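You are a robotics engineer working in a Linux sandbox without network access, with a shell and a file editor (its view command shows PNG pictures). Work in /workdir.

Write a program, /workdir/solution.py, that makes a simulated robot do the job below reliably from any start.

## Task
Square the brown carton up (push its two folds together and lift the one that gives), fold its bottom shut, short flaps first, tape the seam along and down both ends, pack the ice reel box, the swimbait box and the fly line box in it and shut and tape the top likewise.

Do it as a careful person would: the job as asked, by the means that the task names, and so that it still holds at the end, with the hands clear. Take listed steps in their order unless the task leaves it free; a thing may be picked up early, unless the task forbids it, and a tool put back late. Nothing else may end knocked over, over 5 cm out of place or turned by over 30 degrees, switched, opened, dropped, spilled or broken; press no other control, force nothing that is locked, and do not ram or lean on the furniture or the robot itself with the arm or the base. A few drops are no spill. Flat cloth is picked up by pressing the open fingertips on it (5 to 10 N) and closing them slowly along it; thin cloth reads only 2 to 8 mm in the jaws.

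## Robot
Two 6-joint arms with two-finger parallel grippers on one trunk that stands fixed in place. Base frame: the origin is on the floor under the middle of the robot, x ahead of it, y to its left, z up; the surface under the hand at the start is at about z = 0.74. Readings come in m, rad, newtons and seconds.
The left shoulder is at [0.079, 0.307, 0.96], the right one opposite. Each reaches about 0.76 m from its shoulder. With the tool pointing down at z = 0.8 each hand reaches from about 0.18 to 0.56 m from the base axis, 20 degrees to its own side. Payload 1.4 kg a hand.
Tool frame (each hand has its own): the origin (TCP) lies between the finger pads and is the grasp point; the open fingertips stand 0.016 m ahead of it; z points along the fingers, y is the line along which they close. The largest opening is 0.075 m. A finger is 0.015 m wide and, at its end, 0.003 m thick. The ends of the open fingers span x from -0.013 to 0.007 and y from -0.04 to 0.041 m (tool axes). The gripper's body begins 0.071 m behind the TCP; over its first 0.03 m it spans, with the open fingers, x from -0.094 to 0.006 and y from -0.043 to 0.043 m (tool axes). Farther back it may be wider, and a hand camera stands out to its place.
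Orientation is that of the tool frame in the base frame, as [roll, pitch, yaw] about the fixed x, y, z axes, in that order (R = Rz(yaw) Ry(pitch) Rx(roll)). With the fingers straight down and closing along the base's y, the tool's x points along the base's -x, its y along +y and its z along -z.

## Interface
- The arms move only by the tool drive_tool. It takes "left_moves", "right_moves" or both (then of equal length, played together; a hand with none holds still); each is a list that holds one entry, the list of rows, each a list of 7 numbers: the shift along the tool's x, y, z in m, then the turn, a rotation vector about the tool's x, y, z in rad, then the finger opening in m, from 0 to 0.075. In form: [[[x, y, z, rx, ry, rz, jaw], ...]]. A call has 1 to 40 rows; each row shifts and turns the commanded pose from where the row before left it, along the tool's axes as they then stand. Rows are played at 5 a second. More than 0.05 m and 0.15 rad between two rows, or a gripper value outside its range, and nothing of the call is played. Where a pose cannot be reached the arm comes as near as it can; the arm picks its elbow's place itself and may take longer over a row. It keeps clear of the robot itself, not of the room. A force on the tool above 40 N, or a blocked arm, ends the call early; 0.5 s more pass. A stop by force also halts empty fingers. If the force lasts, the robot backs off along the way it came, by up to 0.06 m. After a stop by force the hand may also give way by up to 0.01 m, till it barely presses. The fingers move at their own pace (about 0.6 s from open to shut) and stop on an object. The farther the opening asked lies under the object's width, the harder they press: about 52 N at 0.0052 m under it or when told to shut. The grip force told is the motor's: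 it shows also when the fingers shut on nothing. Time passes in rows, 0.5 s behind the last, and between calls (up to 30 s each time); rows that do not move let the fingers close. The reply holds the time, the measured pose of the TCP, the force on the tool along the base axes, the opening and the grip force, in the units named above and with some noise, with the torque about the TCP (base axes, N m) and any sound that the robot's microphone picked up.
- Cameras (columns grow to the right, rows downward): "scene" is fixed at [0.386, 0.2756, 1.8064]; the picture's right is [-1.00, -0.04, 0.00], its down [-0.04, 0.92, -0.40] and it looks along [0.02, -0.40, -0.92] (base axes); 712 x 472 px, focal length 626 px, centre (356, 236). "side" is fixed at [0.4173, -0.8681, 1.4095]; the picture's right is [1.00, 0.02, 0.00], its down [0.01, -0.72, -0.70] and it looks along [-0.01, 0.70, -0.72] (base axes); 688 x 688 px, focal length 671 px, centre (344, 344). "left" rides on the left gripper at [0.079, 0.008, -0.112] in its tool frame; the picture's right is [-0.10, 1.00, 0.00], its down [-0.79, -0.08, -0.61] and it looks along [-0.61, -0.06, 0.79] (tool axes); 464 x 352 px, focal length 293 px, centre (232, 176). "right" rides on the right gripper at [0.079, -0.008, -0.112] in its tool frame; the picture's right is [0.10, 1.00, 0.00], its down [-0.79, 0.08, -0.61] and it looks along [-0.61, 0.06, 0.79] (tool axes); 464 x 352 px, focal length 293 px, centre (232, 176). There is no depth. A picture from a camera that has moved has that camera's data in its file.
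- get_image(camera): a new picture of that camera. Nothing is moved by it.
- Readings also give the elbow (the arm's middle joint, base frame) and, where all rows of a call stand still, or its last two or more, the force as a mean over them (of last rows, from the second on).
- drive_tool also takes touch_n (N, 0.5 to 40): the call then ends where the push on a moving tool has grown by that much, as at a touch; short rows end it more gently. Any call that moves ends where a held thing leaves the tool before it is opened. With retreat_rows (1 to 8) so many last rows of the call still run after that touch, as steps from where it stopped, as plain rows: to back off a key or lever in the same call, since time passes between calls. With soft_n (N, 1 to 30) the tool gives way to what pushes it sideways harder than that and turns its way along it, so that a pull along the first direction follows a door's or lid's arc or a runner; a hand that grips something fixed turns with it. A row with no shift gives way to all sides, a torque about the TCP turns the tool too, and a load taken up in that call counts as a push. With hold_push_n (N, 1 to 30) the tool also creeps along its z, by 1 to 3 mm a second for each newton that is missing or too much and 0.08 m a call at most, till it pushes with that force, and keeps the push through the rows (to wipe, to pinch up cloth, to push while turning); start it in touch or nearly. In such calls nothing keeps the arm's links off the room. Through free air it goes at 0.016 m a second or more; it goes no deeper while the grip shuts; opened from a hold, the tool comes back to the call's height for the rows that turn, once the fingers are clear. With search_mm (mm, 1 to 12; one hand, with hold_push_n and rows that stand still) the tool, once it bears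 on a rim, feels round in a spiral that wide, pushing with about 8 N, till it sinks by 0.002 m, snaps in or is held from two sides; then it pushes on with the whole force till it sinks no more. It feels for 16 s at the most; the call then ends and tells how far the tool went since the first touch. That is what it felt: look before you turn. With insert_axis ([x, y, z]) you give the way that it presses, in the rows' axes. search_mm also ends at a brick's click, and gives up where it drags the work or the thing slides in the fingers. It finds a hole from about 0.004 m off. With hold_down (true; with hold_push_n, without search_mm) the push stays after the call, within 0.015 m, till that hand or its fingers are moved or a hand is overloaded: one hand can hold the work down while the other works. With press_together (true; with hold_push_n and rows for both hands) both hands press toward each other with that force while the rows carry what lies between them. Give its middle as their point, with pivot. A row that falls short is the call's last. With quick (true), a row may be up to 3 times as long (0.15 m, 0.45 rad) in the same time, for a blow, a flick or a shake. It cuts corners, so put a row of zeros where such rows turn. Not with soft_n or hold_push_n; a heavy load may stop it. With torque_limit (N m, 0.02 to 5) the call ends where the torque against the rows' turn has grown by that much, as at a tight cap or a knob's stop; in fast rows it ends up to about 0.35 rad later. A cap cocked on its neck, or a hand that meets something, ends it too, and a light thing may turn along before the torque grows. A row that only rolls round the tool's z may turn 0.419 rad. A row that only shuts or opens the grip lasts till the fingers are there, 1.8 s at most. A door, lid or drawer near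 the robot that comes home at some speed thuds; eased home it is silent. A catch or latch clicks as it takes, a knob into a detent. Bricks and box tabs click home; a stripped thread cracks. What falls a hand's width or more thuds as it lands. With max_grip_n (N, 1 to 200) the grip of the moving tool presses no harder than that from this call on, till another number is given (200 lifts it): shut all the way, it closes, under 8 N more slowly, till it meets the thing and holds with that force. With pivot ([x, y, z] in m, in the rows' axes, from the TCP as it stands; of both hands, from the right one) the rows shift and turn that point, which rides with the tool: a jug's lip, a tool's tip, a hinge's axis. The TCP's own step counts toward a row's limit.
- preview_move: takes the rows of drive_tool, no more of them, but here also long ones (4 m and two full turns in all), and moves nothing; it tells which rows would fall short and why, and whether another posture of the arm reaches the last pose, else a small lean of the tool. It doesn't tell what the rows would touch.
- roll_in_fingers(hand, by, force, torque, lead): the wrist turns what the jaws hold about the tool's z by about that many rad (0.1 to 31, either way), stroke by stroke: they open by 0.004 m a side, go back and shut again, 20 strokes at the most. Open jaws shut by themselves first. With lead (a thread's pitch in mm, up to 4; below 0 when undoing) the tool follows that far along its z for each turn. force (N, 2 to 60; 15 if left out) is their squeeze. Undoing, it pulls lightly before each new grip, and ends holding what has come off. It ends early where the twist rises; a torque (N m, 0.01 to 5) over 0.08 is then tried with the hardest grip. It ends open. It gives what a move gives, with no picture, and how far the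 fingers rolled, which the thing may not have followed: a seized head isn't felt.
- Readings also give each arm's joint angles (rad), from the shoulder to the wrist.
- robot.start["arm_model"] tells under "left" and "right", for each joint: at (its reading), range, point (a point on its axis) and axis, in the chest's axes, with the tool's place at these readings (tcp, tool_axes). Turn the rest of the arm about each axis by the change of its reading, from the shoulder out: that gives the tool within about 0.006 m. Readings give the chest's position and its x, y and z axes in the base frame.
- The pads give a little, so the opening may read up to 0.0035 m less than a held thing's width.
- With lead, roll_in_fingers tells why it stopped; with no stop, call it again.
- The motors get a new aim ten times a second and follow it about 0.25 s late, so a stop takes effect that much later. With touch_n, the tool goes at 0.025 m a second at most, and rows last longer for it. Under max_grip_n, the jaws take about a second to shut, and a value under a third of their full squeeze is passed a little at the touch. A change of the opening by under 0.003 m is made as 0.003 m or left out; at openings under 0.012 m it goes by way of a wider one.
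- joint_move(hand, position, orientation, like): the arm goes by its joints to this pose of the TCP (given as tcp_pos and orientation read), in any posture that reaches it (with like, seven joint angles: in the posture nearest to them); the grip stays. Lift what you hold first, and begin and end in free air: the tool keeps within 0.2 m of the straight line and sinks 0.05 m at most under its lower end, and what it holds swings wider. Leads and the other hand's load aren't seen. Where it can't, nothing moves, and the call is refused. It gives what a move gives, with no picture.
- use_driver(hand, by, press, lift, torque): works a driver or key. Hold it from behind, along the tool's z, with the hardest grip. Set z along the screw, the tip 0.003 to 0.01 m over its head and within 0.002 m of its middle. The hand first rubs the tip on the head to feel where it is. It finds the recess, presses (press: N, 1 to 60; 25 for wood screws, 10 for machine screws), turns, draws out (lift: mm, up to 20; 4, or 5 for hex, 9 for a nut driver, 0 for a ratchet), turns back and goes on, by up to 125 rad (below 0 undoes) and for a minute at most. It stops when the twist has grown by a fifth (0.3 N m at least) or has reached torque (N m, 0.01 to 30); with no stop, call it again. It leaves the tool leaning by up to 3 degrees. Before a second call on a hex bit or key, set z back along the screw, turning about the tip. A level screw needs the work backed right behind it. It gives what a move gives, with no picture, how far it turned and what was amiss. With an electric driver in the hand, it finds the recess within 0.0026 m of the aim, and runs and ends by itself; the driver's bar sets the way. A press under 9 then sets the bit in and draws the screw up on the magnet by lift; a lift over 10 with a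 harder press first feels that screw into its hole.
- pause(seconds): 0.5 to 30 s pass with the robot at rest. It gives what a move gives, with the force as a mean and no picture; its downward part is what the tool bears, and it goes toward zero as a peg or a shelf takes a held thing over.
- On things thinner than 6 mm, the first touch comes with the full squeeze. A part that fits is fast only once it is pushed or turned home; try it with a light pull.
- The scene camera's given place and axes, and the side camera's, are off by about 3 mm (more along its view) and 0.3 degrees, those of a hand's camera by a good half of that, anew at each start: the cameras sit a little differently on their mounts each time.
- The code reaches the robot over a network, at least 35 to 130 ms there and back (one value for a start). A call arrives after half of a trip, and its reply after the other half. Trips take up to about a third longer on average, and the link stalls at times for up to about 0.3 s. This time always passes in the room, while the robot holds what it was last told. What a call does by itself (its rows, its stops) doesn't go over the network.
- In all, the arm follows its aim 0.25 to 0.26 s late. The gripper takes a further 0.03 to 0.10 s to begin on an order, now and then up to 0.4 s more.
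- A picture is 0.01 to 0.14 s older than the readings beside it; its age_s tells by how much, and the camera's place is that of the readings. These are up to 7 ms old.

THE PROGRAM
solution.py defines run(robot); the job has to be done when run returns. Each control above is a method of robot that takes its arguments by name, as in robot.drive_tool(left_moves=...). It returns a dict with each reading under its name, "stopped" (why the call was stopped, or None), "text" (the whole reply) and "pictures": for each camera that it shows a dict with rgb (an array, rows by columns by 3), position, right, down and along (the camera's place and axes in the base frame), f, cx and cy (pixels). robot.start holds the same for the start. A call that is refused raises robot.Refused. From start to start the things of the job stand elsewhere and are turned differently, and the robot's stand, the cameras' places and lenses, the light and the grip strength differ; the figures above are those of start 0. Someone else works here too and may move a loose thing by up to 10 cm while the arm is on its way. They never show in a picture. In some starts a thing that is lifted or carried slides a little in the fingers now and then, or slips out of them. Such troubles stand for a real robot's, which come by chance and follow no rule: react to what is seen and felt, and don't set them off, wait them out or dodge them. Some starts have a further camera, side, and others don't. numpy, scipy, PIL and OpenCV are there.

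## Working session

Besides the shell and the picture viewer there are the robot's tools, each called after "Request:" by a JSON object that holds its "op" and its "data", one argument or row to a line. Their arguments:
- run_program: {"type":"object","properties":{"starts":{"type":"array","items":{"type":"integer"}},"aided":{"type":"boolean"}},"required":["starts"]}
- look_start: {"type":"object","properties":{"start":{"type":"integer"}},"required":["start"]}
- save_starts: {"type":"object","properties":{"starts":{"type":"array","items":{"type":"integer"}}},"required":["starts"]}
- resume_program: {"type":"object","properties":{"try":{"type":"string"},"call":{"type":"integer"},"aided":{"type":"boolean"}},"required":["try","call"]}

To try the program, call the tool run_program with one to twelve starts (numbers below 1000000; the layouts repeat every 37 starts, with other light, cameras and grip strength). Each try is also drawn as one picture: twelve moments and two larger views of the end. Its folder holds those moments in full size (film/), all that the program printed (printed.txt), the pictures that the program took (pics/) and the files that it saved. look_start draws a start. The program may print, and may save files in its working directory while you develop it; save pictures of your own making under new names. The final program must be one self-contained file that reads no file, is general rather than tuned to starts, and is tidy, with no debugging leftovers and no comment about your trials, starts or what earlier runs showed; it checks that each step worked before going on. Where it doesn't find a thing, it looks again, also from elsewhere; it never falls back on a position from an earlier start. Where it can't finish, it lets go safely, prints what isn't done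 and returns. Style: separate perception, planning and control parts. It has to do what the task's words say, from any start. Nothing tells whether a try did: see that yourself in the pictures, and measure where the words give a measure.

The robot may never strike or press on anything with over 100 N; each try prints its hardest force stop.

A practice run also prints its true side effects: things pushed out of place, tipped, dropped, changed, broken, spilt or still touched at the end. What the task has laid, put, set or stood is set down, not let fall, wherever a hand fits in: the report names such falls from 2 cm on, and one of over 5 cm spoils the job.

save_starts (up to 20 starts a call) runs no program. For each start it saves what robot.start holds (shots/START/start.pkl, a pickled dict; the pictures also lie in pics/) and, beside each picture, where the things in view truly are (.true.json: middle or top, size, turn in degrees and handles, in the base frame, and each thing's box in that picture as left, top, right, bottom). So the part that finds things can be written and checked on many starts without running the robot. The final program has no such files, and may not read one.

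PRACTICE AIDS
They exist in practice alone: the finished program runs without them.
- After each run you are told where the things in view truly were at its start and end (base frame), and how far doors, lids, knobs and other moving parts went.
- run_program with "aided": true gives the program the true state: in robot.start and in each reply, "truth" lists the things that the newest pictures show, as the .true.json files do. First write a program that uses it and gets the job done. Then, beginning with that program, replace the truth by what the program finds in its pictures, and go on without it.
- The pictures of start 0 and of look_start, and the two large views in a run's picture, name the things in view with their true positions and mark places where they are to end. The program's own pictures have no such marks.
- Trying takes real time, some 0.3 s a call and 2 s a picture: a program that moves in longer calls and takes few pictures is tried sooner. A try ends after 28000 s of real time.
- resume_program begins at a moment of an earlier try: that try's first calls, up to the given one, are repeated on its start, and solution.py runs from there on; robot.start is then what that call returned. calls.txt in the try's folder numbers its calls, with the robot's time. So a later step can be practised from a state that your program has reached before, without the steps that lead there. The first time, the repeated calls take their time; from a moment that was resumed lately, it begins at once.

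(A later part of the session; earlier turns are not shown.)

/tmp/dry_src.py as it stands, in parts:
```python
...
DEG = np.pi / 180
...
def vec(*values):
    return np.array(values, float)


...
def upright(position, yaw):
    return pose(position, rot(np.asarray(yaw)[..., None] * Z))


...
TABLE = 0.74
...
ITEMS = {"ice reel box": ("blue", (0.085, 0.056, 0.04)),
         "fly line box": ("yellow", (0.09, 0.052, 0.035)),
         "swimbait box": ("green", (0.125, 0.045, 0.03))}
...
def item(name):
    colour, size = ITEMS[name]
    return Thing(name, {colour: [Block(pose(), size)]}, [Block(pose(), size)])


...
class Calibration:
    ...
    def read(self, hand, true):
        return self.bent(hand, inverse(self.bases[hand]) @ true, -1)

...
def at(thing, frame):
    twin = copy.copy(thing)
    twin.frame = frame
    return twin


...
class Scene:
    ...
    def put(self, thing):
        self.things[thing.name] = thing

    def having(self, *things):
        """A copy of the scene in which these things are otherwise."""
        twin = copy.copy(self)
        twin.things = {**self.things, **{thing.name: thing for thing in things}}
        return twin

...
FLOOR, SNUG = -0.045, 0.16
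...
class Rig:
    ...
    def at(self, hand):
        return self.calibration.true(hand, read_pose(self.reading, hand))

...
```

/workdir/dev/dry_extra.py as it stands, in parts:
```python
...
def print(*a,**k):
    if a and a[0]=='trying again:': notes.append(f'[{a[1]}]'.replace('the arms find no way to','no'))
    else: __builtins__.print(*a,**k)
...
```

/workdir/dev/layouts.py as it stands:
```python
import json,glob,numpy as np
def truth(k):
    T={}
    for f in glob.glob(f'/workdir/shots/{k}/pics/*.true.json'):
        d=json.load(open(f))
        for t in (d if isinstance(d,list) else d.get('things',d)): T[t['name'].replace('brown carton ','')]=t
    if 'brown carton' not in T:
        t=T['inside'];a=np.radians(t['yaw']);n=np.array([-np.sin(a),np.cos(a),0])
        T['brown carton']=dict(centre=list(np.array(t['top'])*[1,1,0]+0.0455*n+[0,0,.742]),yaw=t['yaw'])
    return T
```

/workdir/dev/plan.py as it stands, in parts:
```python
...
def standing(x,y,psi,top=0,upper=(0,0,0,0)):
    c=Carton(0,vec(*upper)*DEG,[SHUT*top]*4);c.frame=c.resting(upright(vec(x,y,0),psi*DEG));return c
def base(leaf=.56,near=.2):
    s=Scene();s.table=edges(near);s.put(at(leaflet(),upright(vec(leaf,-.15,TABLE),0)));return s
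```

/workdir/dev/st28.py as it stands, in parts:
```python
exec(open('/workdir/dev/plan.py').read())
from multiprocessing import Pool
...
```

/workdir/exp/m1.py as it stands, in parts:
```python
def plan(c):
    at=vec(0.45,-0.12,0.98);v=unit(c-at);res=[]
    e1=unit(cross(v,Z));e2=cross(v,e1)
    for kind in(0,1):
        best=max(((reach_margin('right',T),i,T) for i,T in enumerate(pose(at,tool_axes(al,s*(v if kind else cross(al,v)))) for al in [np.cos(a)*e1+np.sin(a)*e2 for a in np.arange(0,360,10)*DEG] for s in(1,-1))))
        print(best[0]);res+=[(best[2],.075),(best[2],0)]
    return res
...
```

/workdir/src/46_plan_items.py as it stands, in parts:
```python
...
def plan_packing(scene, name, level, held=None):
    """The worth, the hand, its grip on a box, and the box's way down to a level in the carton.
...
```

```bash
cd /workdir; cat src/10_geometry.py src/20_arm.py src/22_shapes.py src/25_clearance.py
```

```text
import contextlib
import copy
import functools
import itertools

import cv2
import numpy as np
from scipy import ndimage
from scipy.linalg import block_diag
from scipy.spatial import ConvexHull
from scipy.spatial.transform import Rotation

# ----------------------------------------------------------------------------------------------
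# Geometry: poses are 4 x 4 matrices in the base frame (or stacks of them), lengths in m, angles in rad
# ----------------------------------------------------------------------------------------------

X, Y, Z = np.eye(3)
DEG = np.pi / 180
HANDS = ("left", "right")
SIDE = {"left": 1.0, "right": -1.0}
OTHER = {"left": "right", "right": "left"}


def vec(*values):
    return np.array(values, float)


def unit(v):
    return v / np.linalg.norm(v, axis=-1, keepdims=True)


def dot(a, b):
    return np.sum(a * b, axis=-1)


def cross(a, b):
    return a[..., [1, 2, 0]] * b[..., [2, 0, 1]] - a[..., [2, 0, 1]] * b[..., [1, 2, 0]]


def wrap(angle, period=2 * np.pi):
    return (angle + period / 2) % period - period / 2


def swung(first, second, angle):
    """The direction that lies so far from the first toward the second, which is square to it."""
    angle = np.asarray(angle)[..., None]
    return np.cos(angle) * first + np.sin(angle) * second


def heading(direction):
    return np.arctan2(direction[..., 1], direction[..., 0])


def rot(rotvec):
    rotvec = np.asarray(rotvec, float)
    if rotvec.ndim == 1:
        return cv2.Rodrigues(rotvec)[0]
    return Rotation.from_rotvec(rotvec.reshape(-1, 3)).as_matrix().reshape(rotvec.shape + (3,))


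def rotvec_of(matrix):
    return Rotation.from_matrix(matrix[:3, :3]).as_rotvec()


def pose(position=(0, 0, 0), axes=np.eye(3)):
    result = np.zeros(np.broadcast_shapes(np.shape(position)[:-1], axes.shape[:-2]) + (4, 4))
    result[..., :3, :3], result[..., :3, 3], result[..., 3, 3] = axes, position, 1
    return result


def upright(position, yaw):
    return pose(position, rot(np.asarray(yaw)[..., None] * Z))


def inverse(frame):
    axes = np.swapaxes(frame[..., :3, :3], -1, -2)
    return pose(-dot(axes, frame[..., None, :3, 3]), axes)


def apply(frame, points):
    """One point, or rows of points, carried from a frame (or from each of a stack) into its parent."""
    points = np.asarray(points, float)
    origin = frame[..., :3, 3] if points.ndim == 1 else frame[..., None, :3, 3]
    return points @ np.swapaxes(frame[..., :3, :3], -1, -2) + origin


def shifted(frame, by):
    return pose(frame[..., :3, 3] + by, frame[..., :3, :3])


def turned(frame, rotvec, about):
    return pose(about, rot(rotvec)) @ shifted(frame, -np.asarray(about))


def between(first, second, share):
    share = np.asarray(share)[..., None]
    turn = rotvec_of(first[:3, :3].T @ second[:3, :3])
    return pose(first[:3, 3] + share * (second[:3, 3] - first[:3, 3]), first[:3, :3] @ rot(share * turn))


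def gap(first, second):
    """Distance and angle between two poses."""
    cosine = (np.sum(first[..., :3, :3] * second[..., :3, :3], axis=(-1, -2)) - 1) / 2
    return np.linalg.norm(second[..., :3, 3] - first[..., :3, 3], axis=-1), np.arccos(np.clip(cosine, -1, 1))


def tool_axes(along, toward_camera):
    """Tool orientation with the fingers along one direction and the tool's x nearest to another."""
    y = unit(cross(along, toward_camera))
    z = np.broadcast_to(unit(along), y.shape)
    return np.stack([cross(y, z), y, z], axis=-1)


def placed(point, axes, at):
    """The pose with these axes that brings one of its own points to a place."""
    return pose(at - dot(axes, np.asarray(point)[..., None, :]), axes)


def grid(*ranges):
    """All combinations of the values, as one flat array for each range."""
    return [values.ravel() for values in np.meshgrid(*ranges, indexing="ij")]


# ----------------------------------------------------------------------------------------------
# The arm's kinematics
# ----------------------------------------------------------------------------------------------

ARM_BASE = {"left": vec(0.06, 0.3, 0.96), "right": vec(0.06, -0.3, 0.96)}
SHOULDER_OFFSET, UPPER_ARM, FOREARM, FOREARM_BEND, WRIST_LINK = 0.02, 0.264, 0.2522, 0.2403, 0.074
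WRIST_IN_TOOL = vec(-0.044, 0, -0.1663)
TIP = vec(-0.003, 0, 0.016)
JOINT_LOW = vec(-2.58, -1.535, 0.30, -1.535, -1.535, -2.059)
JOINT_HIGH = vec(2.58, 2.059, 3.054, 1.535, 1.535, 2.059)
SERVO_GIVE = 1 / vec(320, 400, 300, 15, 15, 15)
LINK_GIVE = vec(1.5, 1.7, 0.7, 8, 8, 8) / 1000
LINK_MASSES = vec(1.0, 1.0, 0.35, 0.35, 0.6)
# The pose of each arm's base and the angles of its joints, beside what the readings take them for; set by the calibration.
ARM_ERRORS = dict.fromkeys(HANDS, (np.eye(4), np.zeros(6)))


def arm_posture(hand, tool):
    """Joint angles (yaw, shoulder, elbow, wrist pitch, wrist yaw, roll) and the arm's corner points."""
    centre = apply(tool, WRIST_IN_TOOL)
    yaw = heading(centre - ARM_BASE[hand])
    out = swung(X, Y, yaw)
    along = tool[..., :3, 2]
    pitch = np.arctan2(dot(along, out), along[..., 2]) % (2 * np.pi)
    link, axis = swung(Z, out, pitch), swung(Z, out, pitch - np.pi / 2)
    wrist_yaw = np.arctan2(dot(cross(link, along), axis), dot(link, along))
    roll = np.arctan2(dot(tool[..., :3, 1], axis), -dot(tool[..., :3, 0], axis))
    shoulder = ARM_BASE[hand] + SHOULDER_OFFSET * out
    wrist = centre - WRIST_LINK * link
    span = wrist - shoulder
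    cosine = (dot(span, span) - UPPER_ARM ** 2 - FOREARM ** 2) / (2 * UPPER_ARM * FOREARM)
    bend = np.arccos(np.clip(cosine, -1, 1))
    lift = np.arctan2(dot(span, out), span[..., 2]) - np.arctan2(FOREARM * np.sin(bend),
                                                                 UPPER_ARM + FOREARM * np.cos(bend))
    elbow = shoulder + UPPER_ARM * swung(Z, out, lift)
    bend = bend + FOREARM_BEND
    joints = [yaw, lift, bend - 2 * np.maximum(cosine - 1, 0), pitch - lift - bend, wrist_yaw, roll]
    return np.stack(joints, axis=-1), (shoulder, elbow, wrist, centre)


def reach_margin(hand, tool):
    """How far the nearest joint is from its end; below zero where the pose is out of reach."""
    base, offsets = ARM_ERRORS[hand]
    joints = arm_posture(hand, inverse(base) @ tool)[0] - offsets
    return np.minimum(joints - JOINT_LOW, JOINT_HIGH - joints).min(axis=-1)


def arm_forward(hand, joints):
    """Tool pose for these joint angles, with a point on each joint's axis and the axes."""
    yaw, lift, bend, wrist_pitch, wrist_yaw, roll = np.moveaxis(joints, -1, 0)
    out = swung(X, Y, yaw)
    across = cross(Z, out)
    pitch = lift + bend + wrist_pitch
    link, axis = swung(Z, out, pitch), swung(Z, out, pitch - np.pi / 2)
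    shoulder = ARM_BASE[hand] + SHOULDER_OFFSET * out
    elbow = shoulder + UPPER_ARM * swung(Z, out, lift)
    wrist = elbow + FOREARM * swung(Z, out, lift + bend - FOREARM_BEND)
    centre = wrist + WRIST_LINK * link
    along = swung(link, cross(axis, link), wrist_yaw)
    axes = tool_axes(along, swung(-axis, cross(axis, along), roll))
    points = np.stack([shoulder - SHOULDER_OFFSET * out, shoulder, elbow, wrist, centre, centre], axis=-2)
    turns = np.stack([Z + 0 * out, across, across, across, axis, along], axis=-2)
    return placed(WRIST_IN_TOOL, axes, centre), points, turns


def joint_torques(hand, tool, force, point=TIP):
    _, points, turns = arm_forward(hand, arm_posture(hand, tool)[0])
    return dot(cross(turns, apply(tool, point)[..., None, :] - points), np.asarray(force)[..., None, :])


def bent(hand, tool, change):
    """The tool's pose after small changes of the joint angles."""
    return arm_forward(hand, arm_posture(hand, tool)[0] + change)[0]


def pressing(hand, tool, force, point=TIP):
    """The pose to command so that the soft arm holds the tool here while its point pushes with a force."""
    return bent(hand, tool, joint_torques(hand, tool, force, point) * (SERVO_GIVE + LINK_GIVE))


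def sag(hand, tool):
    """How far the arm's own weight bends each joint, unseen by the motors."""
    _, points, turns = arm_forward(hand, arm_posture(hand, tool)[0])
    shoulder, elbow, wrist, centre = np.moveaxis(points, -2, 0)[1:5]
    middles = [(shoulder + elbow) / 2, (elbow + wrist) / 2, 0.3 * wrist + 0.7 * centre, centre,
               apply(tool, (-0.044, 0, -0.09))]
    torques = sum(-9.81 * mass * cross(turns, middle[..., None, :] - points)[..., 2] * (np.arange(6) < link + 2)
                  for link, (mass, middle) in enumerate(zip(LINK_MASSES, middles)))
    return torques * LINK_GIVE


# ----------------------------------------------------------------------------------------------
# Shapes of the things. A carton's frame lies amid its walls, x along the seam, z toward the end at work
# ----------------------------------------------------------------------------------------------

TABLE = 0.74
BOARD, FLAP = 0.0035, 0.0764
INSIDE, OUTSIDE = vec(0.22, 0.15), vec(0.227, 0.157, 0.101)
SIDES = (X, -X, Y, -Y)
SHORTS, LONGS = (0, 1), (2, 3)
SHUT = np.pi / 2
LID = 0.0524
FLAT = 2 * DEG
CARTON, GUN, LEAFLET = "brown carton", "tape gun", "leaflet"
ITEMS = {"ice reel box": ("blue", (0.085, 0.056, 0.04)),
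         "fly line box": ("yellow", (0.09, 0.052, 0.035)),
         "swimbait box": ("green", (0.125, 0.045, 0.03))}
HANDLE, ROLL, ROLLER = vec(-0.091, -0.017, 0), vec(0.036, 0.0085, 0), vec(0.1415, -0.0505, 0)
ROLLER_RADIUS, GUN_WEIGHT, GUN_WEIGHT_POINT = 0.012, 4.0, vec(0.02, 0, 0)
GUN_ON_EDGE = [rot(-SHUT * X) @ rot(-21 * DEG * Z), rot(SHUT * X) @ rot(7 * DEG * Z)]
CORNERS = np.column_stack(grid(*[[-1, 1]] * 3))


class Block:
    """A box."""

    def __init__(self, frame, size):
        self.frame, self.half = frame, np.asarray(size, float) / 2

    def corners(self):
        return apply(self.frame, CORNERS * self.half)

    def local(self, points):
        return (points - self.frame[:3, 3]) @ self.frame[:3, :3]

    def distance(self, points):
        beyond = np.abs(self.local(points)) - self.half
        outside = np.maximum(beyond, 0)
        return np.sqrt(dot(outside, outside)) + np.minimum(beyond.max(axis=-1), 0)

    def hides(self, eye, points):
        """Whether the box lies between the eye and each point."""
        start, way = self.local(eye), self.local(points) - self.local(eye) + 1e-12
        first, second = (-self.half - start) / way, (self.half - start) / way
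        enters, leaves = np.minimum(first, second).max(axis=-1), np.maximum(first, second).min(axis=-1)
        return (enters < leaves) & (enters < 1) & (leaves > 0)

    def balls(self, pitch=0.04):
        """Balls that fill the box."""
        radius = min(self.half.min(), pitch / 2)
        ticks = [np.linspace(radius - h, h - radius, int(np.ceil(2 * (h - radius) / pitch)) + 1) for h in self.half]
        points = np.column_stack(grid(*ticks))
        return np.column_stack([apply(self.frame, points), np.full(len(points), radius)])

    def rim(self, inset, pitch):
        """Points a little within the box's edges."""
        half = np.maximum(self.half - inset, 0)
        points = np.column_stack(grid(*[np.linspace(-h, h, int(np.ceil(2 * h / pitch)) + 1) for h in half]))
        return apply(self.frame, points[np.isclose(np.abs(points), half).sum(axis=1) >= 2])


def moved(frame, blocks, grown=0.0):
    return [Block(frame @ block.frame, 2 * (block.half + grown)) for block in blocks]


def disc(middle, radius, height, strips=6):
    size = 2 * radius * np.cos(np.pi / 2 / strips), 2 * radius * np.sin(np.pi / 2 / strips), height
    return [Block(upright(middle, np.pi * k / strips), size) for k in range(strips)]


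def crease(side):
    """The middle of the upper crease of the wall that faces this way."""
    return side * (np.append(INSIDE, 0) + BOARD) / 2 + Z * (0.0467 if side[0] else 0.0506)


def span(side):
    return INSIDE[1] if side[0] else INSIDE[0]


def wall(side):
    return Block(pose(crease(side) * (1, 1, 0), np.column_stack([Z, cross(side, Z), side])),
                 (2 * crease(side)[2], span(side), BOARD))


def flap(side, angle, end=1):
    """A flap of the upper (1) or lower (-1) end; its x runs out from the crease and its z faces outward."""
    out, face = swung(end * Z, -side, angle), swung(side, end * Z, angle)
    return Block(pose(crease(side) * (1, 1, end) + out * FLAP / 2, np.column_stack([out, cross(face, out), face])),
                 (FLAP, span(side) - 2 * BOARD, BOARD))


def lying(place, opened):
    """The frame of a carton that lies on a long wall at this place, whose x runs to the fold that lifts."""
    height = BOARD + INSIDE[1] / 2 * np.sin(opened)
    return place @ pose(height * Z + INSIDE[1] / 2 * np.cos(opened) * X, np.column_stack([X, Z, -Y]))


class Thing:
    """Something on the table: coloured parts to know it by, screens that may hide these, solid blocks, and a pose."""

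    screens = ()

    def __init__(self, name, parts, solids, screens=()):
        self.name, self.parts, self.solids, self.screens = name, parts, solids, screens
        self.frame = None

    def blocks(self, grown=0.0):
        return [] if self.frame is None else moved(self.frame, self.solids, grown)

    def corners(self):
        return np.vstack([block.corners() for block in self.solids])

    def load(self, grip):
        """The thing as balls in the frame of the tool that holds it so."""
        return np.vstack([block.balls(0.03) for block in moved(inverse(grip), self.solids)])

    def resting(self, frames):
        """These poses, raised or lowered onto the table."""
        return shifted(frames, (TABLE - apply(frames, self.corners())[..., 2].min(axis=-1))[..., None] * Z)


class Carton(Thing):
    """Four walls that may lean, with flaps at both ends; their angles are in the order of SIDES."""

    def __init__(self, lean=FLAT - SHUT, upper=(0, 0, 0, 0), lower=(0, 0, 0, 0), frame=None):
        self.lean, self.upper, self.lower = lean, vec(*upper), vec(*lower)
        hinge = -INSIDE[1] / 2 * Y
        skew = INSIDE[1] * (swung(Y, -X, lean) - Y)
        self.seats = [shifted(turned(pose(), lean * Z, hinge + side * INSIDE[0] / 2), -skew / 2) if side[0]
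                      else pose(skew * side[1] / 2) for side in SIDES]
        solids = [moved(seat, [wall(side), flap(side, high), flap(side, low, -1)])
                  for seat, side, high, low in zip(self.seats, SIDES, upper, lower)]
        super().__init__(CARTON, {"card": sum(solids, [])}, sum(solids, []))
        self.frame = frame

    def changed(self, **changes):
        return Carton(**{"lean": self.lean, "upper": self.upper, "lower": self.lower, "frame": self.frame, **changes})

    def folded(self, flaps, angle):
        return self.changed(upper=np.where(np.isin(range(4), flaps), angle, self.upper))

    def seat(self, index):
        """The frame in which one wall and its flaps lie as they would in a square carton."""
        return self.frame @ self.seats[index]

    def without_flap(self, index):
        return [block for k, block in enumerate(self.blocks()) if k != 3 * index + 1]

    def hull(self):
        low, high = self.corners().min(axis=0), self.corners().max(axis=0)
        return Block(self.frame @ pose((low + high) / 2), high - low)

    def place(self):
        """Where the lower wall of a lying carton is."""
        return self.frame @ inverse(lying(pose(), self.lean + SHUT))

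    def is_flat(self):
        return self.lean < 2 * FLAT - SHUT

    def stands(self):
        return self.frame[2, 2] > 0.7

    def half_turned(self):
        """The same carton, described with its x and y reversed."""
        order = [1, 0, 3, 2]
        return Carton(self.lean, self.upper[order], self.lower[order], self.frame @ pose(axes=rot(np.pi * Z)))

    def rightward(self):
        """The same carton, described with its x toward the robot's right."""
        return self.half_turned() if self.frame[1, 0] > 0 else self

    def like(self, frame):
        """The same carton, described so that it rests as at this pose and is turned least from it."""
        return min(self, self.half_turned(), key=lambda twin: gap(twin.frame, frame)[1] - 4 * twin.frame[2, :3] @ frame[2, :3])

    def other_end(self):
        """The same carton, described with the other end as the one at work."""
        order = [0, 1, 3, 2]
        return Carton(-self.lean, self.lower[order], self.upper[order], self.frame @ pose(axes=rot(np.pi * X)))


def item(name):
    colour, size = ITEMS[name]
    return Thing(name, {colour: [Block(pose(), size)]}, [Block(pose(), size)])


def tape_gun():
    """Its x runs from the handle to the nose; it lies on its steel plate, with z up."""
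    handle = Block(pose(HANDLE), (0.125, 0.022, 0.032))
    nose = Block(pose((0.1215, -0.035, 0)), (0.064, 0.055, 0.058))
    return Thing(GUN, {"red": [handle] + disc(ROLL + 0.0225 * Z, 0.0375, 0.003)},
                 [handle, nose] + disc(ROLL, 0.054, 0.058, strips=3), disc(ROLL - 0.004 * Z, 0.052, 0.044, strips=3))


def leaflet():
    """A board that leans back from its lower edge, with a stand behind it."""
    up = swung(Z, X, 24 * DEG)
    board = Block(pose(0.1475 * up, np.column_stack([up, Y, cross(up, Y)])), (0.295, 0.42, 0.002))
    return Thing(LEAFLET, {"paper": [board]}, [board, Block(pose((0.145, 0, 0.1)), (0.11, 0.42, 0.2))])


# ----------------------------------------------------------------------------------------------
# The robot's shape and its clearance. Arms are sets of balls, obstacles are blocks
# ----------------------------------------------------------------------------------------------

OPEN = 0.075
FINGER_BALLS = np.array(
    [(x, 0.002, 0.012, 0.004) for x in (-0.009, 0.001)]
    + [(x, 0.003, -0.002, 0.005) for x in (-0.018, -0.008, 0.001)]
    + [(x, 0.005, -0.02, 0.007) for x in (-0.031, -0.016, -0.001)]
    + [(x, 0.008, -0.04, 0.009) for x in (-0.05, -0.027, -0.004)]
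    + [(x, 0.011, -0.064, 0.012) for x in (-0.09, -0.062, -0.034, -0.006)])
PALM_BALLS = np.array(
    [(x, y, -0.083, 0.016) for x in (-0.082, -0.044, -0.008) for y in (-0.03, 0, 0.03)]
    + [(-0.044, 0, -0.11, 0.031), (-0.044, 0, -0.14, 0.031), (-0.085, 0, -0.11, 0.018)]
    + [(x, 0, -0.123, 0.009) for x in (0, 0.02, 0.04, 0.06)] + [(0.085, 0, -0.123, 0.018)])
LINK_RADII = vec(0.036, 0.036, 0.045, 0.04, 0.04, 0.04, 0.04, 0.05, 0.04, 0.04, 0.04, 0.05)
LIMB_ENDS = (15, 30, 39, 42, 47, 49, 55, 59)
FINGERS, PALM, LINKS, UPPER_LINK = slice(0, 30), slice(30, 47), slice(47, 59), slice(55, 59)
TABLE_BLOCK = Block(pose((0.6, 0, TABLE - 0.25)), (1.0, 2.4, 0.5))
TRUNK = [Block(pose((0, 0, 0.83)), (0.32, 0.88, 0.07)), Block(pose((-0.02, 0, 1.3)), (0.09, 0.09, 1.0))]
PLINTHS = [Block(pose(base - 0.06 * Z), (0.09, 0.09, 0.1)) for base in ARM_BASE.values()]


def with_radii(points, radii):
    return np.concatenate([points, np.broadcast_to(radii[:, None], points.shape[:-1] + (1,))], axis=-1)


def moved_balls(frame, balls):
    return with_radii(apply(frame, balls[:, :3]), balls[:, 3])


def arm_balls(hand, tool, opening, load=None):
    """Fingers, palm, links and, last, what the hand carries."""
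    finger = FINGER_BALLS + (0, opening / 2, 0, 0)
    joints, (shoulder, elbow, wrist, centre) = arm_posture(hand, tool)
    motor = centre + 0.035 * swung(Z, swung(X, Y, joints[..., 0]), joints[..., 1:4].sum(axis=-1) - np.pi / 2)
    links = [centre, motor] + [wrist + share * (elbow - wrist) for share in np.linspace(0, 1, 6)]
    links += [elbow + share * (shoulder - elbow) for share in (0.25, 0.5, 0.75, 1)]
    balls = [moved_balls(tool, np.vstack([finger, finger * (1, -1, 1, 1), PALM_BALLS])),
             with_radii(np.stack(links, axis=-2), LINK_RADII)]
    return np.concatenate(balls + ([] if load is None else [moved_balls(tool, load)]), axis=-2)


def clearance(balls, blocks):
    gaps = [(block.distance(balls[..., :3]) - balls[..., 3]).min(axis=-1) for block in blocks]
    return np.min(gaps, axis=0) if gaps else np.ones(balls.shape[:-2])


def spacing(first, second):
    """Smallest gap between two sets of balls."""
    a, b = first[..., :3], second[..., :3]
    squares = dot(a, a)[..., None] + dot(b, b)[..., None, :] - 2 * a @ np.swapaxes(b, -1, -2)
    return (np.sqrt(np.abs(squares)) - first[..., 3, None] - second[..., None, :, 3]).min(axis=(-1, -2))


def own_room(balls):
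    """How far an arm and its load stay from the robot's body and from the arm's own upper part."""
    outer = np.delete(balls, np.arange(LINKS.start, LINKS.stop), axis=-2)
    return np.min([clearance(balls, TRUNK) - 0.004, clearance(outer, PLINTHS) - 0.015,
                   spacing(outer, balls[..., UPPER_LINK, :]) - 0.02], axis=0)


def joint_line(start, end, step=0.04):
    count = int(np.ceil(np.abs((end - start) * (1, 1, 1, 0.6, 0.5, 0.4)).max() / step)) + 1
    return np.linspace(start, end, count + 1)[1:]


def shortened(hand, line, is_open, random, rounds=150):
    """A way by the joints with its detours cut, a few joints at a time."""
    def length(joints):
        tools = arm_forward(hand, joints)[0]
        distance, angle = gap(tools[:-1], tools[1:])
        return np.sum(distance * (1 + 10 * np.maximum(tools[1:, 2, 3] - 1.05, 0)) + 0.1 * angle)

    for _ in range(rounds):
        first, last = np.sort(random.choice(len(line), 2, replace=False))
        part = line[first:last + 1]
        trial = part + random.choice([0, 0.4, 1], 6) * (np.linspace(part[0], part[-1], len(part)) - part)
        if length(trial) < length(part) - 0.002 and is_open(trial):
            line[first:last + 1] = trial
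    return line


def free_path(hand, start, goal, rooms, wanted=0.025, attempts=1500):
    """Tool poses along a way by the joints that keeps all of rooms(tools) over the wanted clearance, or None.

    Close to either end the way may be as tight as that end is.
    """
    low, high = JOINT_LOW + ARM_ERRORS[hand][1], JOINT_HIGH + ARM_ERRORS[hand][1]
    ends = [np.clip(arm_posture(hand, tool)[0], low + 0.02, high - 0.02) for tool in (start, goal)]
    tight = [(tool, rooms(tool)) for tool in (start, goal)]

    def is_open(line):
        tools = arm_forward(hand, line)[0]
        need = np.min([least + 0.25 * np.maximum(gap(tools, end)[0] - 0.03, -0.008)[:, None] for end, least in tight], axis=0)
        ahead = dot(apply(tools, WRIST_IN_TOOL) - ARM_BASE[hand], swung(X, Y, line[:, 0]))
        return ahead.min() > 0.08 and np.all(rooms(tools) >= np.minimum(need, wanted))

    if is_open(joint_line(*ends)):
        return [*arm_forward(hand, joint_line(*ends))[0], goal]
    random, trees = np.random.default_rng(0), [[[end]] for end in ends]
    for attempt in range(attempts):
        grown, other = trees[attempt % 2], trees[1 - attempt % 2]
        branch = grown[random.integers(len(grown))]
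        step = random.normal(size=6) * (0.5, 0.5, 0.5, 1, 1, 1) - (0, 0.3, 0.2, 0, 0, 0)
        joints = np.clip(branch[-1] + step * random.choice([0.1, 0.3, 0.6]), low + 0.1, high - 0.1)
        if is_open(joint_line(branch[-1], joints)):
            grown.append(branch + [joints])
            for twig in sorted(other, key=lambda b: np.linalg.norm(b[-1] - joints))[:2]:
                if is_open(joint_line(joints, twig[-1])):
                    way = (grown[-1] + twig[::-1])[::1 - 2 * (attempt % 2)]
                    line = np.vstack([way[0], *map(joint_line, way, way[1:])])
                    return [*arm_forward(hand, shortened(hand, line, is_open, random)[1:])[0], goal]
    return None
```

```bash
cd /workdir; cat src/40_scene.py src/49_plan_places.py; cat dev/dryrun.py dev/dry_extra.py dev/plan.py dev/mk.sh
```

```text
# ----------------------------------------------------------------------------------------------
# Planning: the scene, and the rating of moves. A worth is the least margin of any joint, in rad,
# or the least clearance, with a centimetre counted as a quarter of a radian
# ----------------------------------------------------------------------------------------------

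AMPLE, PER_METRE, LEAST = 0.4, 25, 0.04


class Mishap(Exception):
    """A step has gone wrong; it may be tried again."""


class Moved(Mishap):
    """A thing has turned out to be elsewhere."""


class Stuck(Exception):
    """A step cannot be done."""


class Scene:
    """What is known of the table and of the things on it."""

    def __init__(self):
        self.things, self.table = {}, None

    @property
    def carton(self):
        return self.things[CARTON]

    def put(self, thing):
        self.things[thing.name] = thing

    def having(self, *things):
        """A copy of the scene in which these things are otherwise."""
        twin = copy.copy(self)
        twin.things = {**self.things, **{thing.name: thing for thing in things}}
        return twin

    def without(self, *names):
        twin = copy.copy(self)
        twin.things = {name: thing for name, thing in self.things.items() if name not in names}
        return twin

    def blocks(self, *but):
        """The things as obstacles, a carton as its hull."""
        groups = [[thing.hull()] if name == CARTON else thing.blocks(0.008 * (name == LEAFLET))
                  for name, thing in self.things.items() if name not in but]
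        return sum(groups, [])

    def hiding(self, name):
        """What may hide a thing from a camera."""
        return TRUNK + PLINTHS + [block for other, thing in self.things.items() if other != name
                                  for block in thing.blocks()]

    def inland(self, points):
        """How far points lie within the table's edges."""
        return -(points[..., :2] @ self.table[:, :2].T + self.table[:, 2]).max(axis=-1)


def attitudes(tilts, step=20):
    """Tool orientations with the fingers leaning by these angles from straight down, every way round."""
    tilt, azimuth, roll = grid(np.array(tilts) * DEG, *[np.arange(0, 360, step) * DEG] * 2)
    along, level = swung(-Z, swung(X, Y, azimuth), tilt), swung(Y, -X, azimuth)
    return tool_axes(along, swung(level, cross(along, level), roll))[(tilt > 0) | (azimuth == 0)]


def worth(hand, tools, opening, blocks, load=None, slack=0.0, score=None):
    """The worth of each candidate; tools are stacked by moment, then by candidate. Slack adds to the clearance."""
    tools = np.asarray(tools)
    reach = reach_margin(hand, tools).min(axis=0)
    score = np.minimum(reach - 0.6 * np.maximum(reach - AMPLE / 2, 0), AMPLE if score is None else score)
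    for moment in tools:
        keep = np.flatnonzero(score > 0)
        for part in np.array_split(keep, len(keep) // 500 + 1) if len(keep) else ():
            balls = arm_balls(hand, moment[part], opening, load)
            room = np.minimum(clearance(balls, blocks) + slack, own_room(balls) / 2)
            score[part] = np.minimum(score[part], PER_METRE * room)
    return score


def best(score, what):
    index = np.unravel_index(np.argmax(score), np.shape(score))
    if np.asarray(score)[index] < LEAST:
        raise Mishap("the arms find no way to " + what)
    return index if len(index) > 1 else index[0]


def some(places, what):
    if not len(places):
        raise Mishap("there is no place " + what)
    return places


def best_plan(planner, choices, worth_of):
    """The best plan that a planner makes for any of these choices."""
    plans, failure = [], None
    for choice in choices:
        try:
            plans.append(planner(choice))
        except Mishap as mishap:
            failure = mishap
    if not plans:
        raise failure
    return max(plans, key=worth_of)


def planned_worth(planner, *arguments):
    """The worth of what a planner makes of its task; zero where it finds no way."""
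    try:
        return planner(*arguments)[0]
    except Mishap:
        return 0


def apart(first, second):
    """The worth of the gap between the two arms."""
    return 5 * (spacing(first[..., 1::2, :], second[..., 1::2, :]) - 0.025)


def best_pair(tools, scores, openings, what, count=40):
    """For each hand the index of its candidate, so that both are good and the arms stay apart."""
    picks, balls = {}, {}
    for hand in HANDS:
        order = np.argsort(-scores[hand])[:max(np.sum(scores[hand] > scores[hand].max() / 2), 1)]
        picks[hand] = order[np.unique(np.int32(np.linspace(0, 1, count) ** 2 * (len(order) - 1)))]
        balls[hand] = arm_balls(hand, np.asarray(tools[hand])[:, picks[hand]], openings[hand])
    gaps = np.min([apart(left[:, None], right) for left, right in zip(*balls.values())], axis=0)
    left, right = (scores[hand][picks[hand]] for hand in HANDS)
    score = np.minimum(np.minimum.outer(left, right), gaps) + 0.02 * np.add.outer(left, right)
    return {hand: picks[hand][index] for hand, index in zip(HANDS, best(score, what))}, score.max()


class Stroke:
    """Tool poses in turn, each with the force that a point of the tool is to push with there."""

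    def __init__(self, hand, tools, forces=(0, 0, 0), points=TIP, worth=0.0):
        self.hand, self.tools, self.worth = hand, np.asarray(tools), worth
        self.forces, self.points = (np.broadcast_to(values, (len(tools), 3)) for values in (forces, points))

    def moved(self, shift):
        return Stroke(self.hand, shift @ self.tools, self.forces @ shift[:3, :3].T, self.points, self.worth)

    def aims(self):
        return [pressing(self.hand, *moment) for moment in zip(self.tools, self.forces, self.points)]


# ----------------------------------------------------------------------------------------------
# Planning: the places on the table at which both arms can do each part of the work
# ----------------------------------------------------------------------------------------------

SQUARING_PLACE = upright(vec(0.41, -0.06, TABLE), -105 * DEG)
LYING_PLACE = upright(vec(0.4, -0.1, TABLE), -118 * DEG)
TAPING_PLACE = upright(vec(0.425, -0.19, TABLE), -45 * DEG)
ROLLING_PLACES = upright(vec((0.35, -0.04, TABLE), (0.335, -0.03, TABLE), (0.43, 0.02, TABLE)), vec(-80, -82, -90) * DEG)
PACKING_PLACE = upright(vec(0.325, 0.055, TABLE), -52 * DEG)


def around(place, shift, turn):
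    """Places near one, the nearest first."""
    steps = np.linspace(-1, 1, 9)
    x, y, yaw = grid(shift * steps, shift * steps, turn * steps[::2])
    order = np.argsort(np.hypot(x, y) + 0.15 * np.abs(yaw), kind="stable")
    return shifted(place @ upright(vec(0, 0, 0), yaw), np.column_stack([x, y, 0 * x]))[order]


def free_places(scene, carton, places, attitude=np.eye(3), room=0.025, overhang=0.015):
    """The carton's poses at those places where it has the table under it and keeps clear of other things."""
    frames = carton.resting(places @ pose(axes=attitude))
    rim = apply(frames, at(carton, pose()).hull().rim(0, 0.03))
    free = clearance(with_radii(rim, np.zeros(rim.shape[1])), scene.blocks(CARTON) + TRUNK) > room
    support = scene.inland(rim).min(axis=1) + overhang
    return some(frames[free & (support > min(0, support[free].max(initial=-0.03) - 0.01))], "for the carton")


def either_way(frames):
    """Each pose and its half turn about the vertical."""
    return np.array([frame @ upright(vec(0, 0, 0), turn) for frame in frames for turn in (0, np.pi)])


def taping_places(scene):
    return free_places(scene.without(*ITEMS), Carton(0), around(TAPING_PLACE, 0.06, 10 * DEG))


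def packing_places(scene):
    return free_places(scene, Carton(0, lower=[SHUT] * 4), around(PACKING_PLACE, 0.08, 30 * DEG), room=0.012)


def plan_stand_up(scene):
    """The pinch that stands a lying carton on its far end, at the taping place if it can."""
    places = taping_places(scene)
    goals = either_way(np.concatenate([places[:1], places[3:20:8], places[40::40]]))
    return plan_pinch(scene, [scene.carton.resting(goal) for goal in goals], swinging_ways)


def lying_places(scene):
    """Poses for a lying carton at which the right hand can well take it by a flap, the best first."""
    grips, hovers, fits = pinches(scene.carton)
    frames = free_places(scene, scene.carton, around(LYING_PLACE, 0.06, 8 * DEG), rot(SHUT * X), 0.008, overhang=0.06)
    frames = frames[::len(frames) // 60 + 1]
    worths = [pinch_worths(scene, "right", frame @ grips, frame @ hovers, fits).max() for frame in frames]
    return frames[np.argsort(0.5 * gap(frames, scene.carton.frame)[0] - np.minimum(worths, 0.28))]


def rolling_places(scene, rolled=0):
    """Poses for a carton that is rolled toward the robot, a quarter turn at a time, till its open end is up."""
    carton = scene.carton
    quarter = int(carton.frame[2, 2] > -0.7) + rolled
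    return free_places(scene, carton, around(ROLLING_PLACES[quarter], 0.04, 10 * DEG),
                       rot((2 + quarter) * SHUT * X), room=0.012)


def squaring_worths(scene, places):
    """How good these places are for squaring the carton: in reach, on the table and clear of the other things."""
    room, support = flat_room(scene, places)
    return np.min([Squaring(places, FLAT).worth(scene.blocks(CARTON)), 20 * room, 10 * support + 0.1], axis=0)


def stand_up_worth(scene, place):
    return planned_worth(plan_stand_up, scene.having(Carton(0, frame=lying(place, SHUT))))


def plan_squaring_place(scene):
    """Where to square the carton, so that it is also handy for standing it up; and the worth of that place."""
    places = around(SQUARING_PLACE, 0.06, 8 * DEG)
    score = squaring_worths(scene, places)
    distance, angle = gap(places, SQUARING_PLACE)
    plans = []
    for index in np.argsort(distance + 0.15 * angle - np.minimum(score, 0.22))[:12]:
        plans.append((places[index], min(score[index], stand_up_worth(scene, places[index]) + 0.02)))
        if plans[-1][1] > 0.2:
            break
    return max(plans, key=lambda plan: plan[1])


"""dryrun.py K.. : plan the whole job with perfect perception and a perfect robot"""
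import sys,glob,time,pickle,traceback,io,os
sys.path[:0]=['/workdir/dev']
from fake import Fake
from layouts import truth
src=''.join(open(f).read() for f in sorted(glob.glob('/workdir/src/*.py')));open('/tmp/dry_src.py','w').write(src)
exec(compile(src,'/tmp/dry_src.py','exec'))
np.set_printoptions(precision=3,suppress=True,linewidth=200)
LEAF=pickle.load(open('/workdir/dev/leaf.pkl','rb'));LAY=pickle.load(open('/workdir/dev/lay.pkl','rb')) if os.path.exists('/workdir/dev/lay.pkl') else {}
def xyy(f): return f"({f[0,3]:.3f},{f[1,3]:.3f},{heading(f[:3,0])/DEG:.0f})"
def survey(self):
    s=self.scene;T=truth(K);x,y,a=LEAF[K];s.put(at(leaflet(),upright(vec(x,y,TABLE),a)));c=T['brown carton']
    near,gun=LAY.get(K,(.25,(.44,-.5)))
    s.table=np.array([[-1,0,near],[0,1,-.38],[1,0,-1.],[0,-1,-.8]])
    s.put(Carton(frame=lying(upright(vec(*c['centre'][:2],TABLE),c['yaw']*DEG),FLAT)))
    for n in ITEMS: s.put(at(item(n),upright(vec(*T[n]['centre']),T[n]['yaw']*DEG)))
    s.put(at(tape_gun(),upright(vec(*gun,.769),10*DEG)));self.rig.rest(*HANDS)
Lookout.survey=survey;Lookout.locate=lambda s,name,views,*a:s.scene.things[name];Lookout.glance=lambda *a:True;Lookout.inspect_flaps=lambda s,h,f=(),a=0:s.scene.put(s.scene.carton.folded(f,a));Rig.view=lambda *a:None
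Rig.gap=lambda s,h: s.fake_gap[h] if s.openings[h]==0 and h in s.fake_gap else s.openings[h]
Rig.fake_gap={}
exec(open('/workdir/dev/dry_extra.py').read())
for K in map(int,sys.argv[1:]) if len(sys.argv)>1 else range(37):
    robot=Fake(K);job=Job(robot);o=f'{K:2}';t=time.time();notes=[]
    for i,(name,step) in enumerate(job.steps()):
        try: step()
        except Exception as e:
            o+=f' FAIL {name}: {e}'
            if not isinstance(e,Mishap):traceback.print_exc()
            break
    print(o,*notes,f"| {robot.r['clock']:.0f}s {robot.n} calls, cpu {time.time()-t:.0f}s",flush=True)
def wrapped(cls,name,before=None,after=None):
    old=getattr(cls,name) if cls else globals()[name]
    def f(*a,**k):
        if before:before(*a,**k)
        r=old(*a,**k)
        if after:after(r,*a,**k)
        return r
    setattr(cls,name,f) if cls else globals().__setitem__(name,f)
def top(*names): return sys._getframe(3).f_code.co_name in names
def inspect_flaps(s,h,f,a=None):
    if a is not None: s.scene.put(s.scene.carton.folded(f,a))
    frame = s.scene.carton.rightward().frame
    points = apply(frame, np.column_stack(grid((-0.11, 0, 0.11), (-0.07, 0.07), [LID])))
    for eye in (h,OTHER[h]):
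        if eye not in s.rig.held: s.look(eye, points, facing=unit(Z - 0.7 * SIDE[eye] * frame[:3, 0]), distance=0.27)
Lookout.inspect_flaps=inspect_flaps
Lookout.read_flaps=lambda s,v,f,*a:SHUT
Lookout.sees_inside=lambda *a:True
Lookout.inspect_load=lambda s,h,**k:s.rig.held[h][1]
Lookout.inspect_tape=lambda s:True
Lookout.views=lambda s,*a:[]
class Heard(list):
    def clear(s): s[:]=['rip']
wrapped(Rig,'__init__',None,lambda r,s,*a:setattr(s,'heard',Heard()))
wrapped(Job,'take',lambda s,name,hand,grip:Rig.fake_gap.update({hand:width_in(s.scene.things[name],grip)-.002}))
wrapped(Rig,'release',None,lambda r,s,hand:None)
wrapped(Rig,'set_fingers',None,lambda r,s,hand,o,*a,**k:o>0.01 and Rig.fake_gap.pop(hand,0))
wrapped(Job,'transfer',lambda s,name,goals:notes.append('T'+name[0]))
wrapped(Job,'clasp',lambda s,c,*a:Rig.fake_gap.update({c.hand:.003}),lambda r,s,c,*a:Rig.fake_gap.pop(c.hand,0))
wrapped(None,'plan_fold',None,lambda r,*a:notes.append(f"f{100*r.strokes[0].worth:.0f}"))
wrapped(Job,'pull',lambda s,name:notes.append('pull'))
wrapped(Job,'slide',lambda s,g:notes.append('S'))
wrapped(Job,'square',lambda s:notes.append('sq'))
wrapped(Job,'pinch_carry',lambda s,h,*a:notes.append('p'+h[0]))
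def print(*a,**k):
    if a and a[0]=='trying again:': notes.append(f'[{a[1]}]'.replace('the arms find no way to','no'))
    else: __builtins__.print(*a,**k)
wrapped(Job,'take_gun',lambda s,grip:(Rig.fake_gap.update({'right':.022}),notes.append('G')))
wrapped(None,'plan_packing',None,lambda r,*a:top("put_in") and notes.append(f"P{r[1][0]}{100*r[0]:.0f}"))
wrapped(None,'plan_squeeze',None,lambda r,*a:notes.append(f'r{100*r[0]:.0f}'))
wrapped(Job,'tape',lambda s:notes.append('tape'))
import sys,glob,time,pickle,json
sys.path[:0]=['/workdir/dev']
exec(''.join(open(f).read() for f in sorted(glob.glob('/workdir/src/[1-4]*.py'))))
np.set_printoptions(precision=3,suppress=True,linewidth=200)
from layouts import truth
LEAF=pickle.load(open('/workdir/dev/leaf.pkl','rb'))
def edges(near,left=.38): return np.array([[-1,0,near],[0,1,-left],[1,0,-1.],[0,-1,-.8]])
def xyy(f): return f"({f[0,3]:.3f},{f[1,3]:.3f},{heading(f[:3,0])/DEG:.0f})"
def standing(x,y,psi,top=0,upper=(0,0,0,0)):
    c=Carton(0,vec(*upper)*DEG,[SHUT*top]*4);c.frame=c.resting(upright(vec(x,y,0),psi*DEG));return c
def base(leaf=.56,near=.2):
    s=Scene();s.table=edges(near);s.put(at(leaflet(),upright(vec(leaf,-.15,TABLE),0)));return s
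#!/bin/bash
# mk.sh [KEY=value ...] : development build.  RESUME=runs/x/state_k.pkl STOP=n NO_SIDE=1 KEEP=1 EXTRA=file
cd /workdir; RESUME=; STOP=99; NO_SIDE=0; KEEP=0; EXTRA=; SPLIT=; for a in "$@"; do eval "$a"; done
{ cat src/*.py; echo "RESUME='/workdir/$RESUME';STOP_BEFORE=$STOP;NO_SIDE=$NO_SIDE;KEEP_VIEWS=$KEEP;SPLIT='$SPLIT'"; cat dev/wrap.py $EXTRA; } > solution.py; python3 -c "import ast;ast.parse(open('solution.py').read())"
```

```bash
cd /workdir; cat > /tmp/pk.py <<'E'
exec(open('/workdir/dev/plan.py').read())
s=base();c=standing(.325,.055,-52,top=1);s.put(c)
for name in ITEMS:
  for (x,y,yaw) in [(.3,.33,0),(.3,.33,90),(.4,.33,45),(.4,.33,135)]:
    s2=s.having(at(item(name),upright(vec(x,y,TABLE+ITEMS[name][1][2]/2),yaw*DEG))) if 'at' in globals() else None
    SNUG=0.05
    try:
        r=plan_packing(s2,name,FLOOR+(0.04 if name[0]=='s' else 0));print(name,x,y,yaw,round(r[0],3),r[1],(r[2][:3,3]*1000).round(),r[2][:3,2].round(2))
    except Mishap as e: print(name,x,y,yaw,e)
E
python3 /tmp/pk.py
```

```text
ice reel box 0.3 0.33 0 0.222 left [ 8. -0. 13.] [ 0.09 -0.   -1.  ]
ice reel box 0.3 0.33 90 0.222 left [ 8. -0. 13.] [ 0.09 -0.   -1.  ]
ice reel box 0.4 0.33 45 0.222 left [ 8. -0. 13.] [ 0.09 -0.   -1.  ]
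ice reel box 0.4 0.33 135 0.222 left [-8.  0. 13.] [-0.09  0.   -1.  ]
fly line box 0.3 0.33 0 0.208 left [ 9. -0. 10.] [ 0.09 -0.   -1.  ]
fly line box 0.3 0.33 90 0.208 left [ 9. -0. 10.] [ 0.09 -0.   -1.  ]
fly line box 0.4 0.33 45 0.208 left [ 9. -0. 10.] [ 0.09 -0.   -1.  ]
fly line box 0.4 0.33 135 0.208 left [-9.  0. 10.] [-0.09  0.   -1.  ]
swimbait box 0.3 0.33 0 0.232 left [-39.   0.   8.] [-0.09  0.   -1.  ]
swimbait box 0.3 0.33 90 0.232 left [39. -0.  8.] [ 0.09 -0.   -1.  ]
swimbait box 0.4 0.33 45 0.232 left [-39.   0.   8.] [-0.09  0.   -1.  ]
swimbait box 0.4 0.33 135 0.232 left [39. -0.  8.] [ 0.09 -0.   -1.  ]
```

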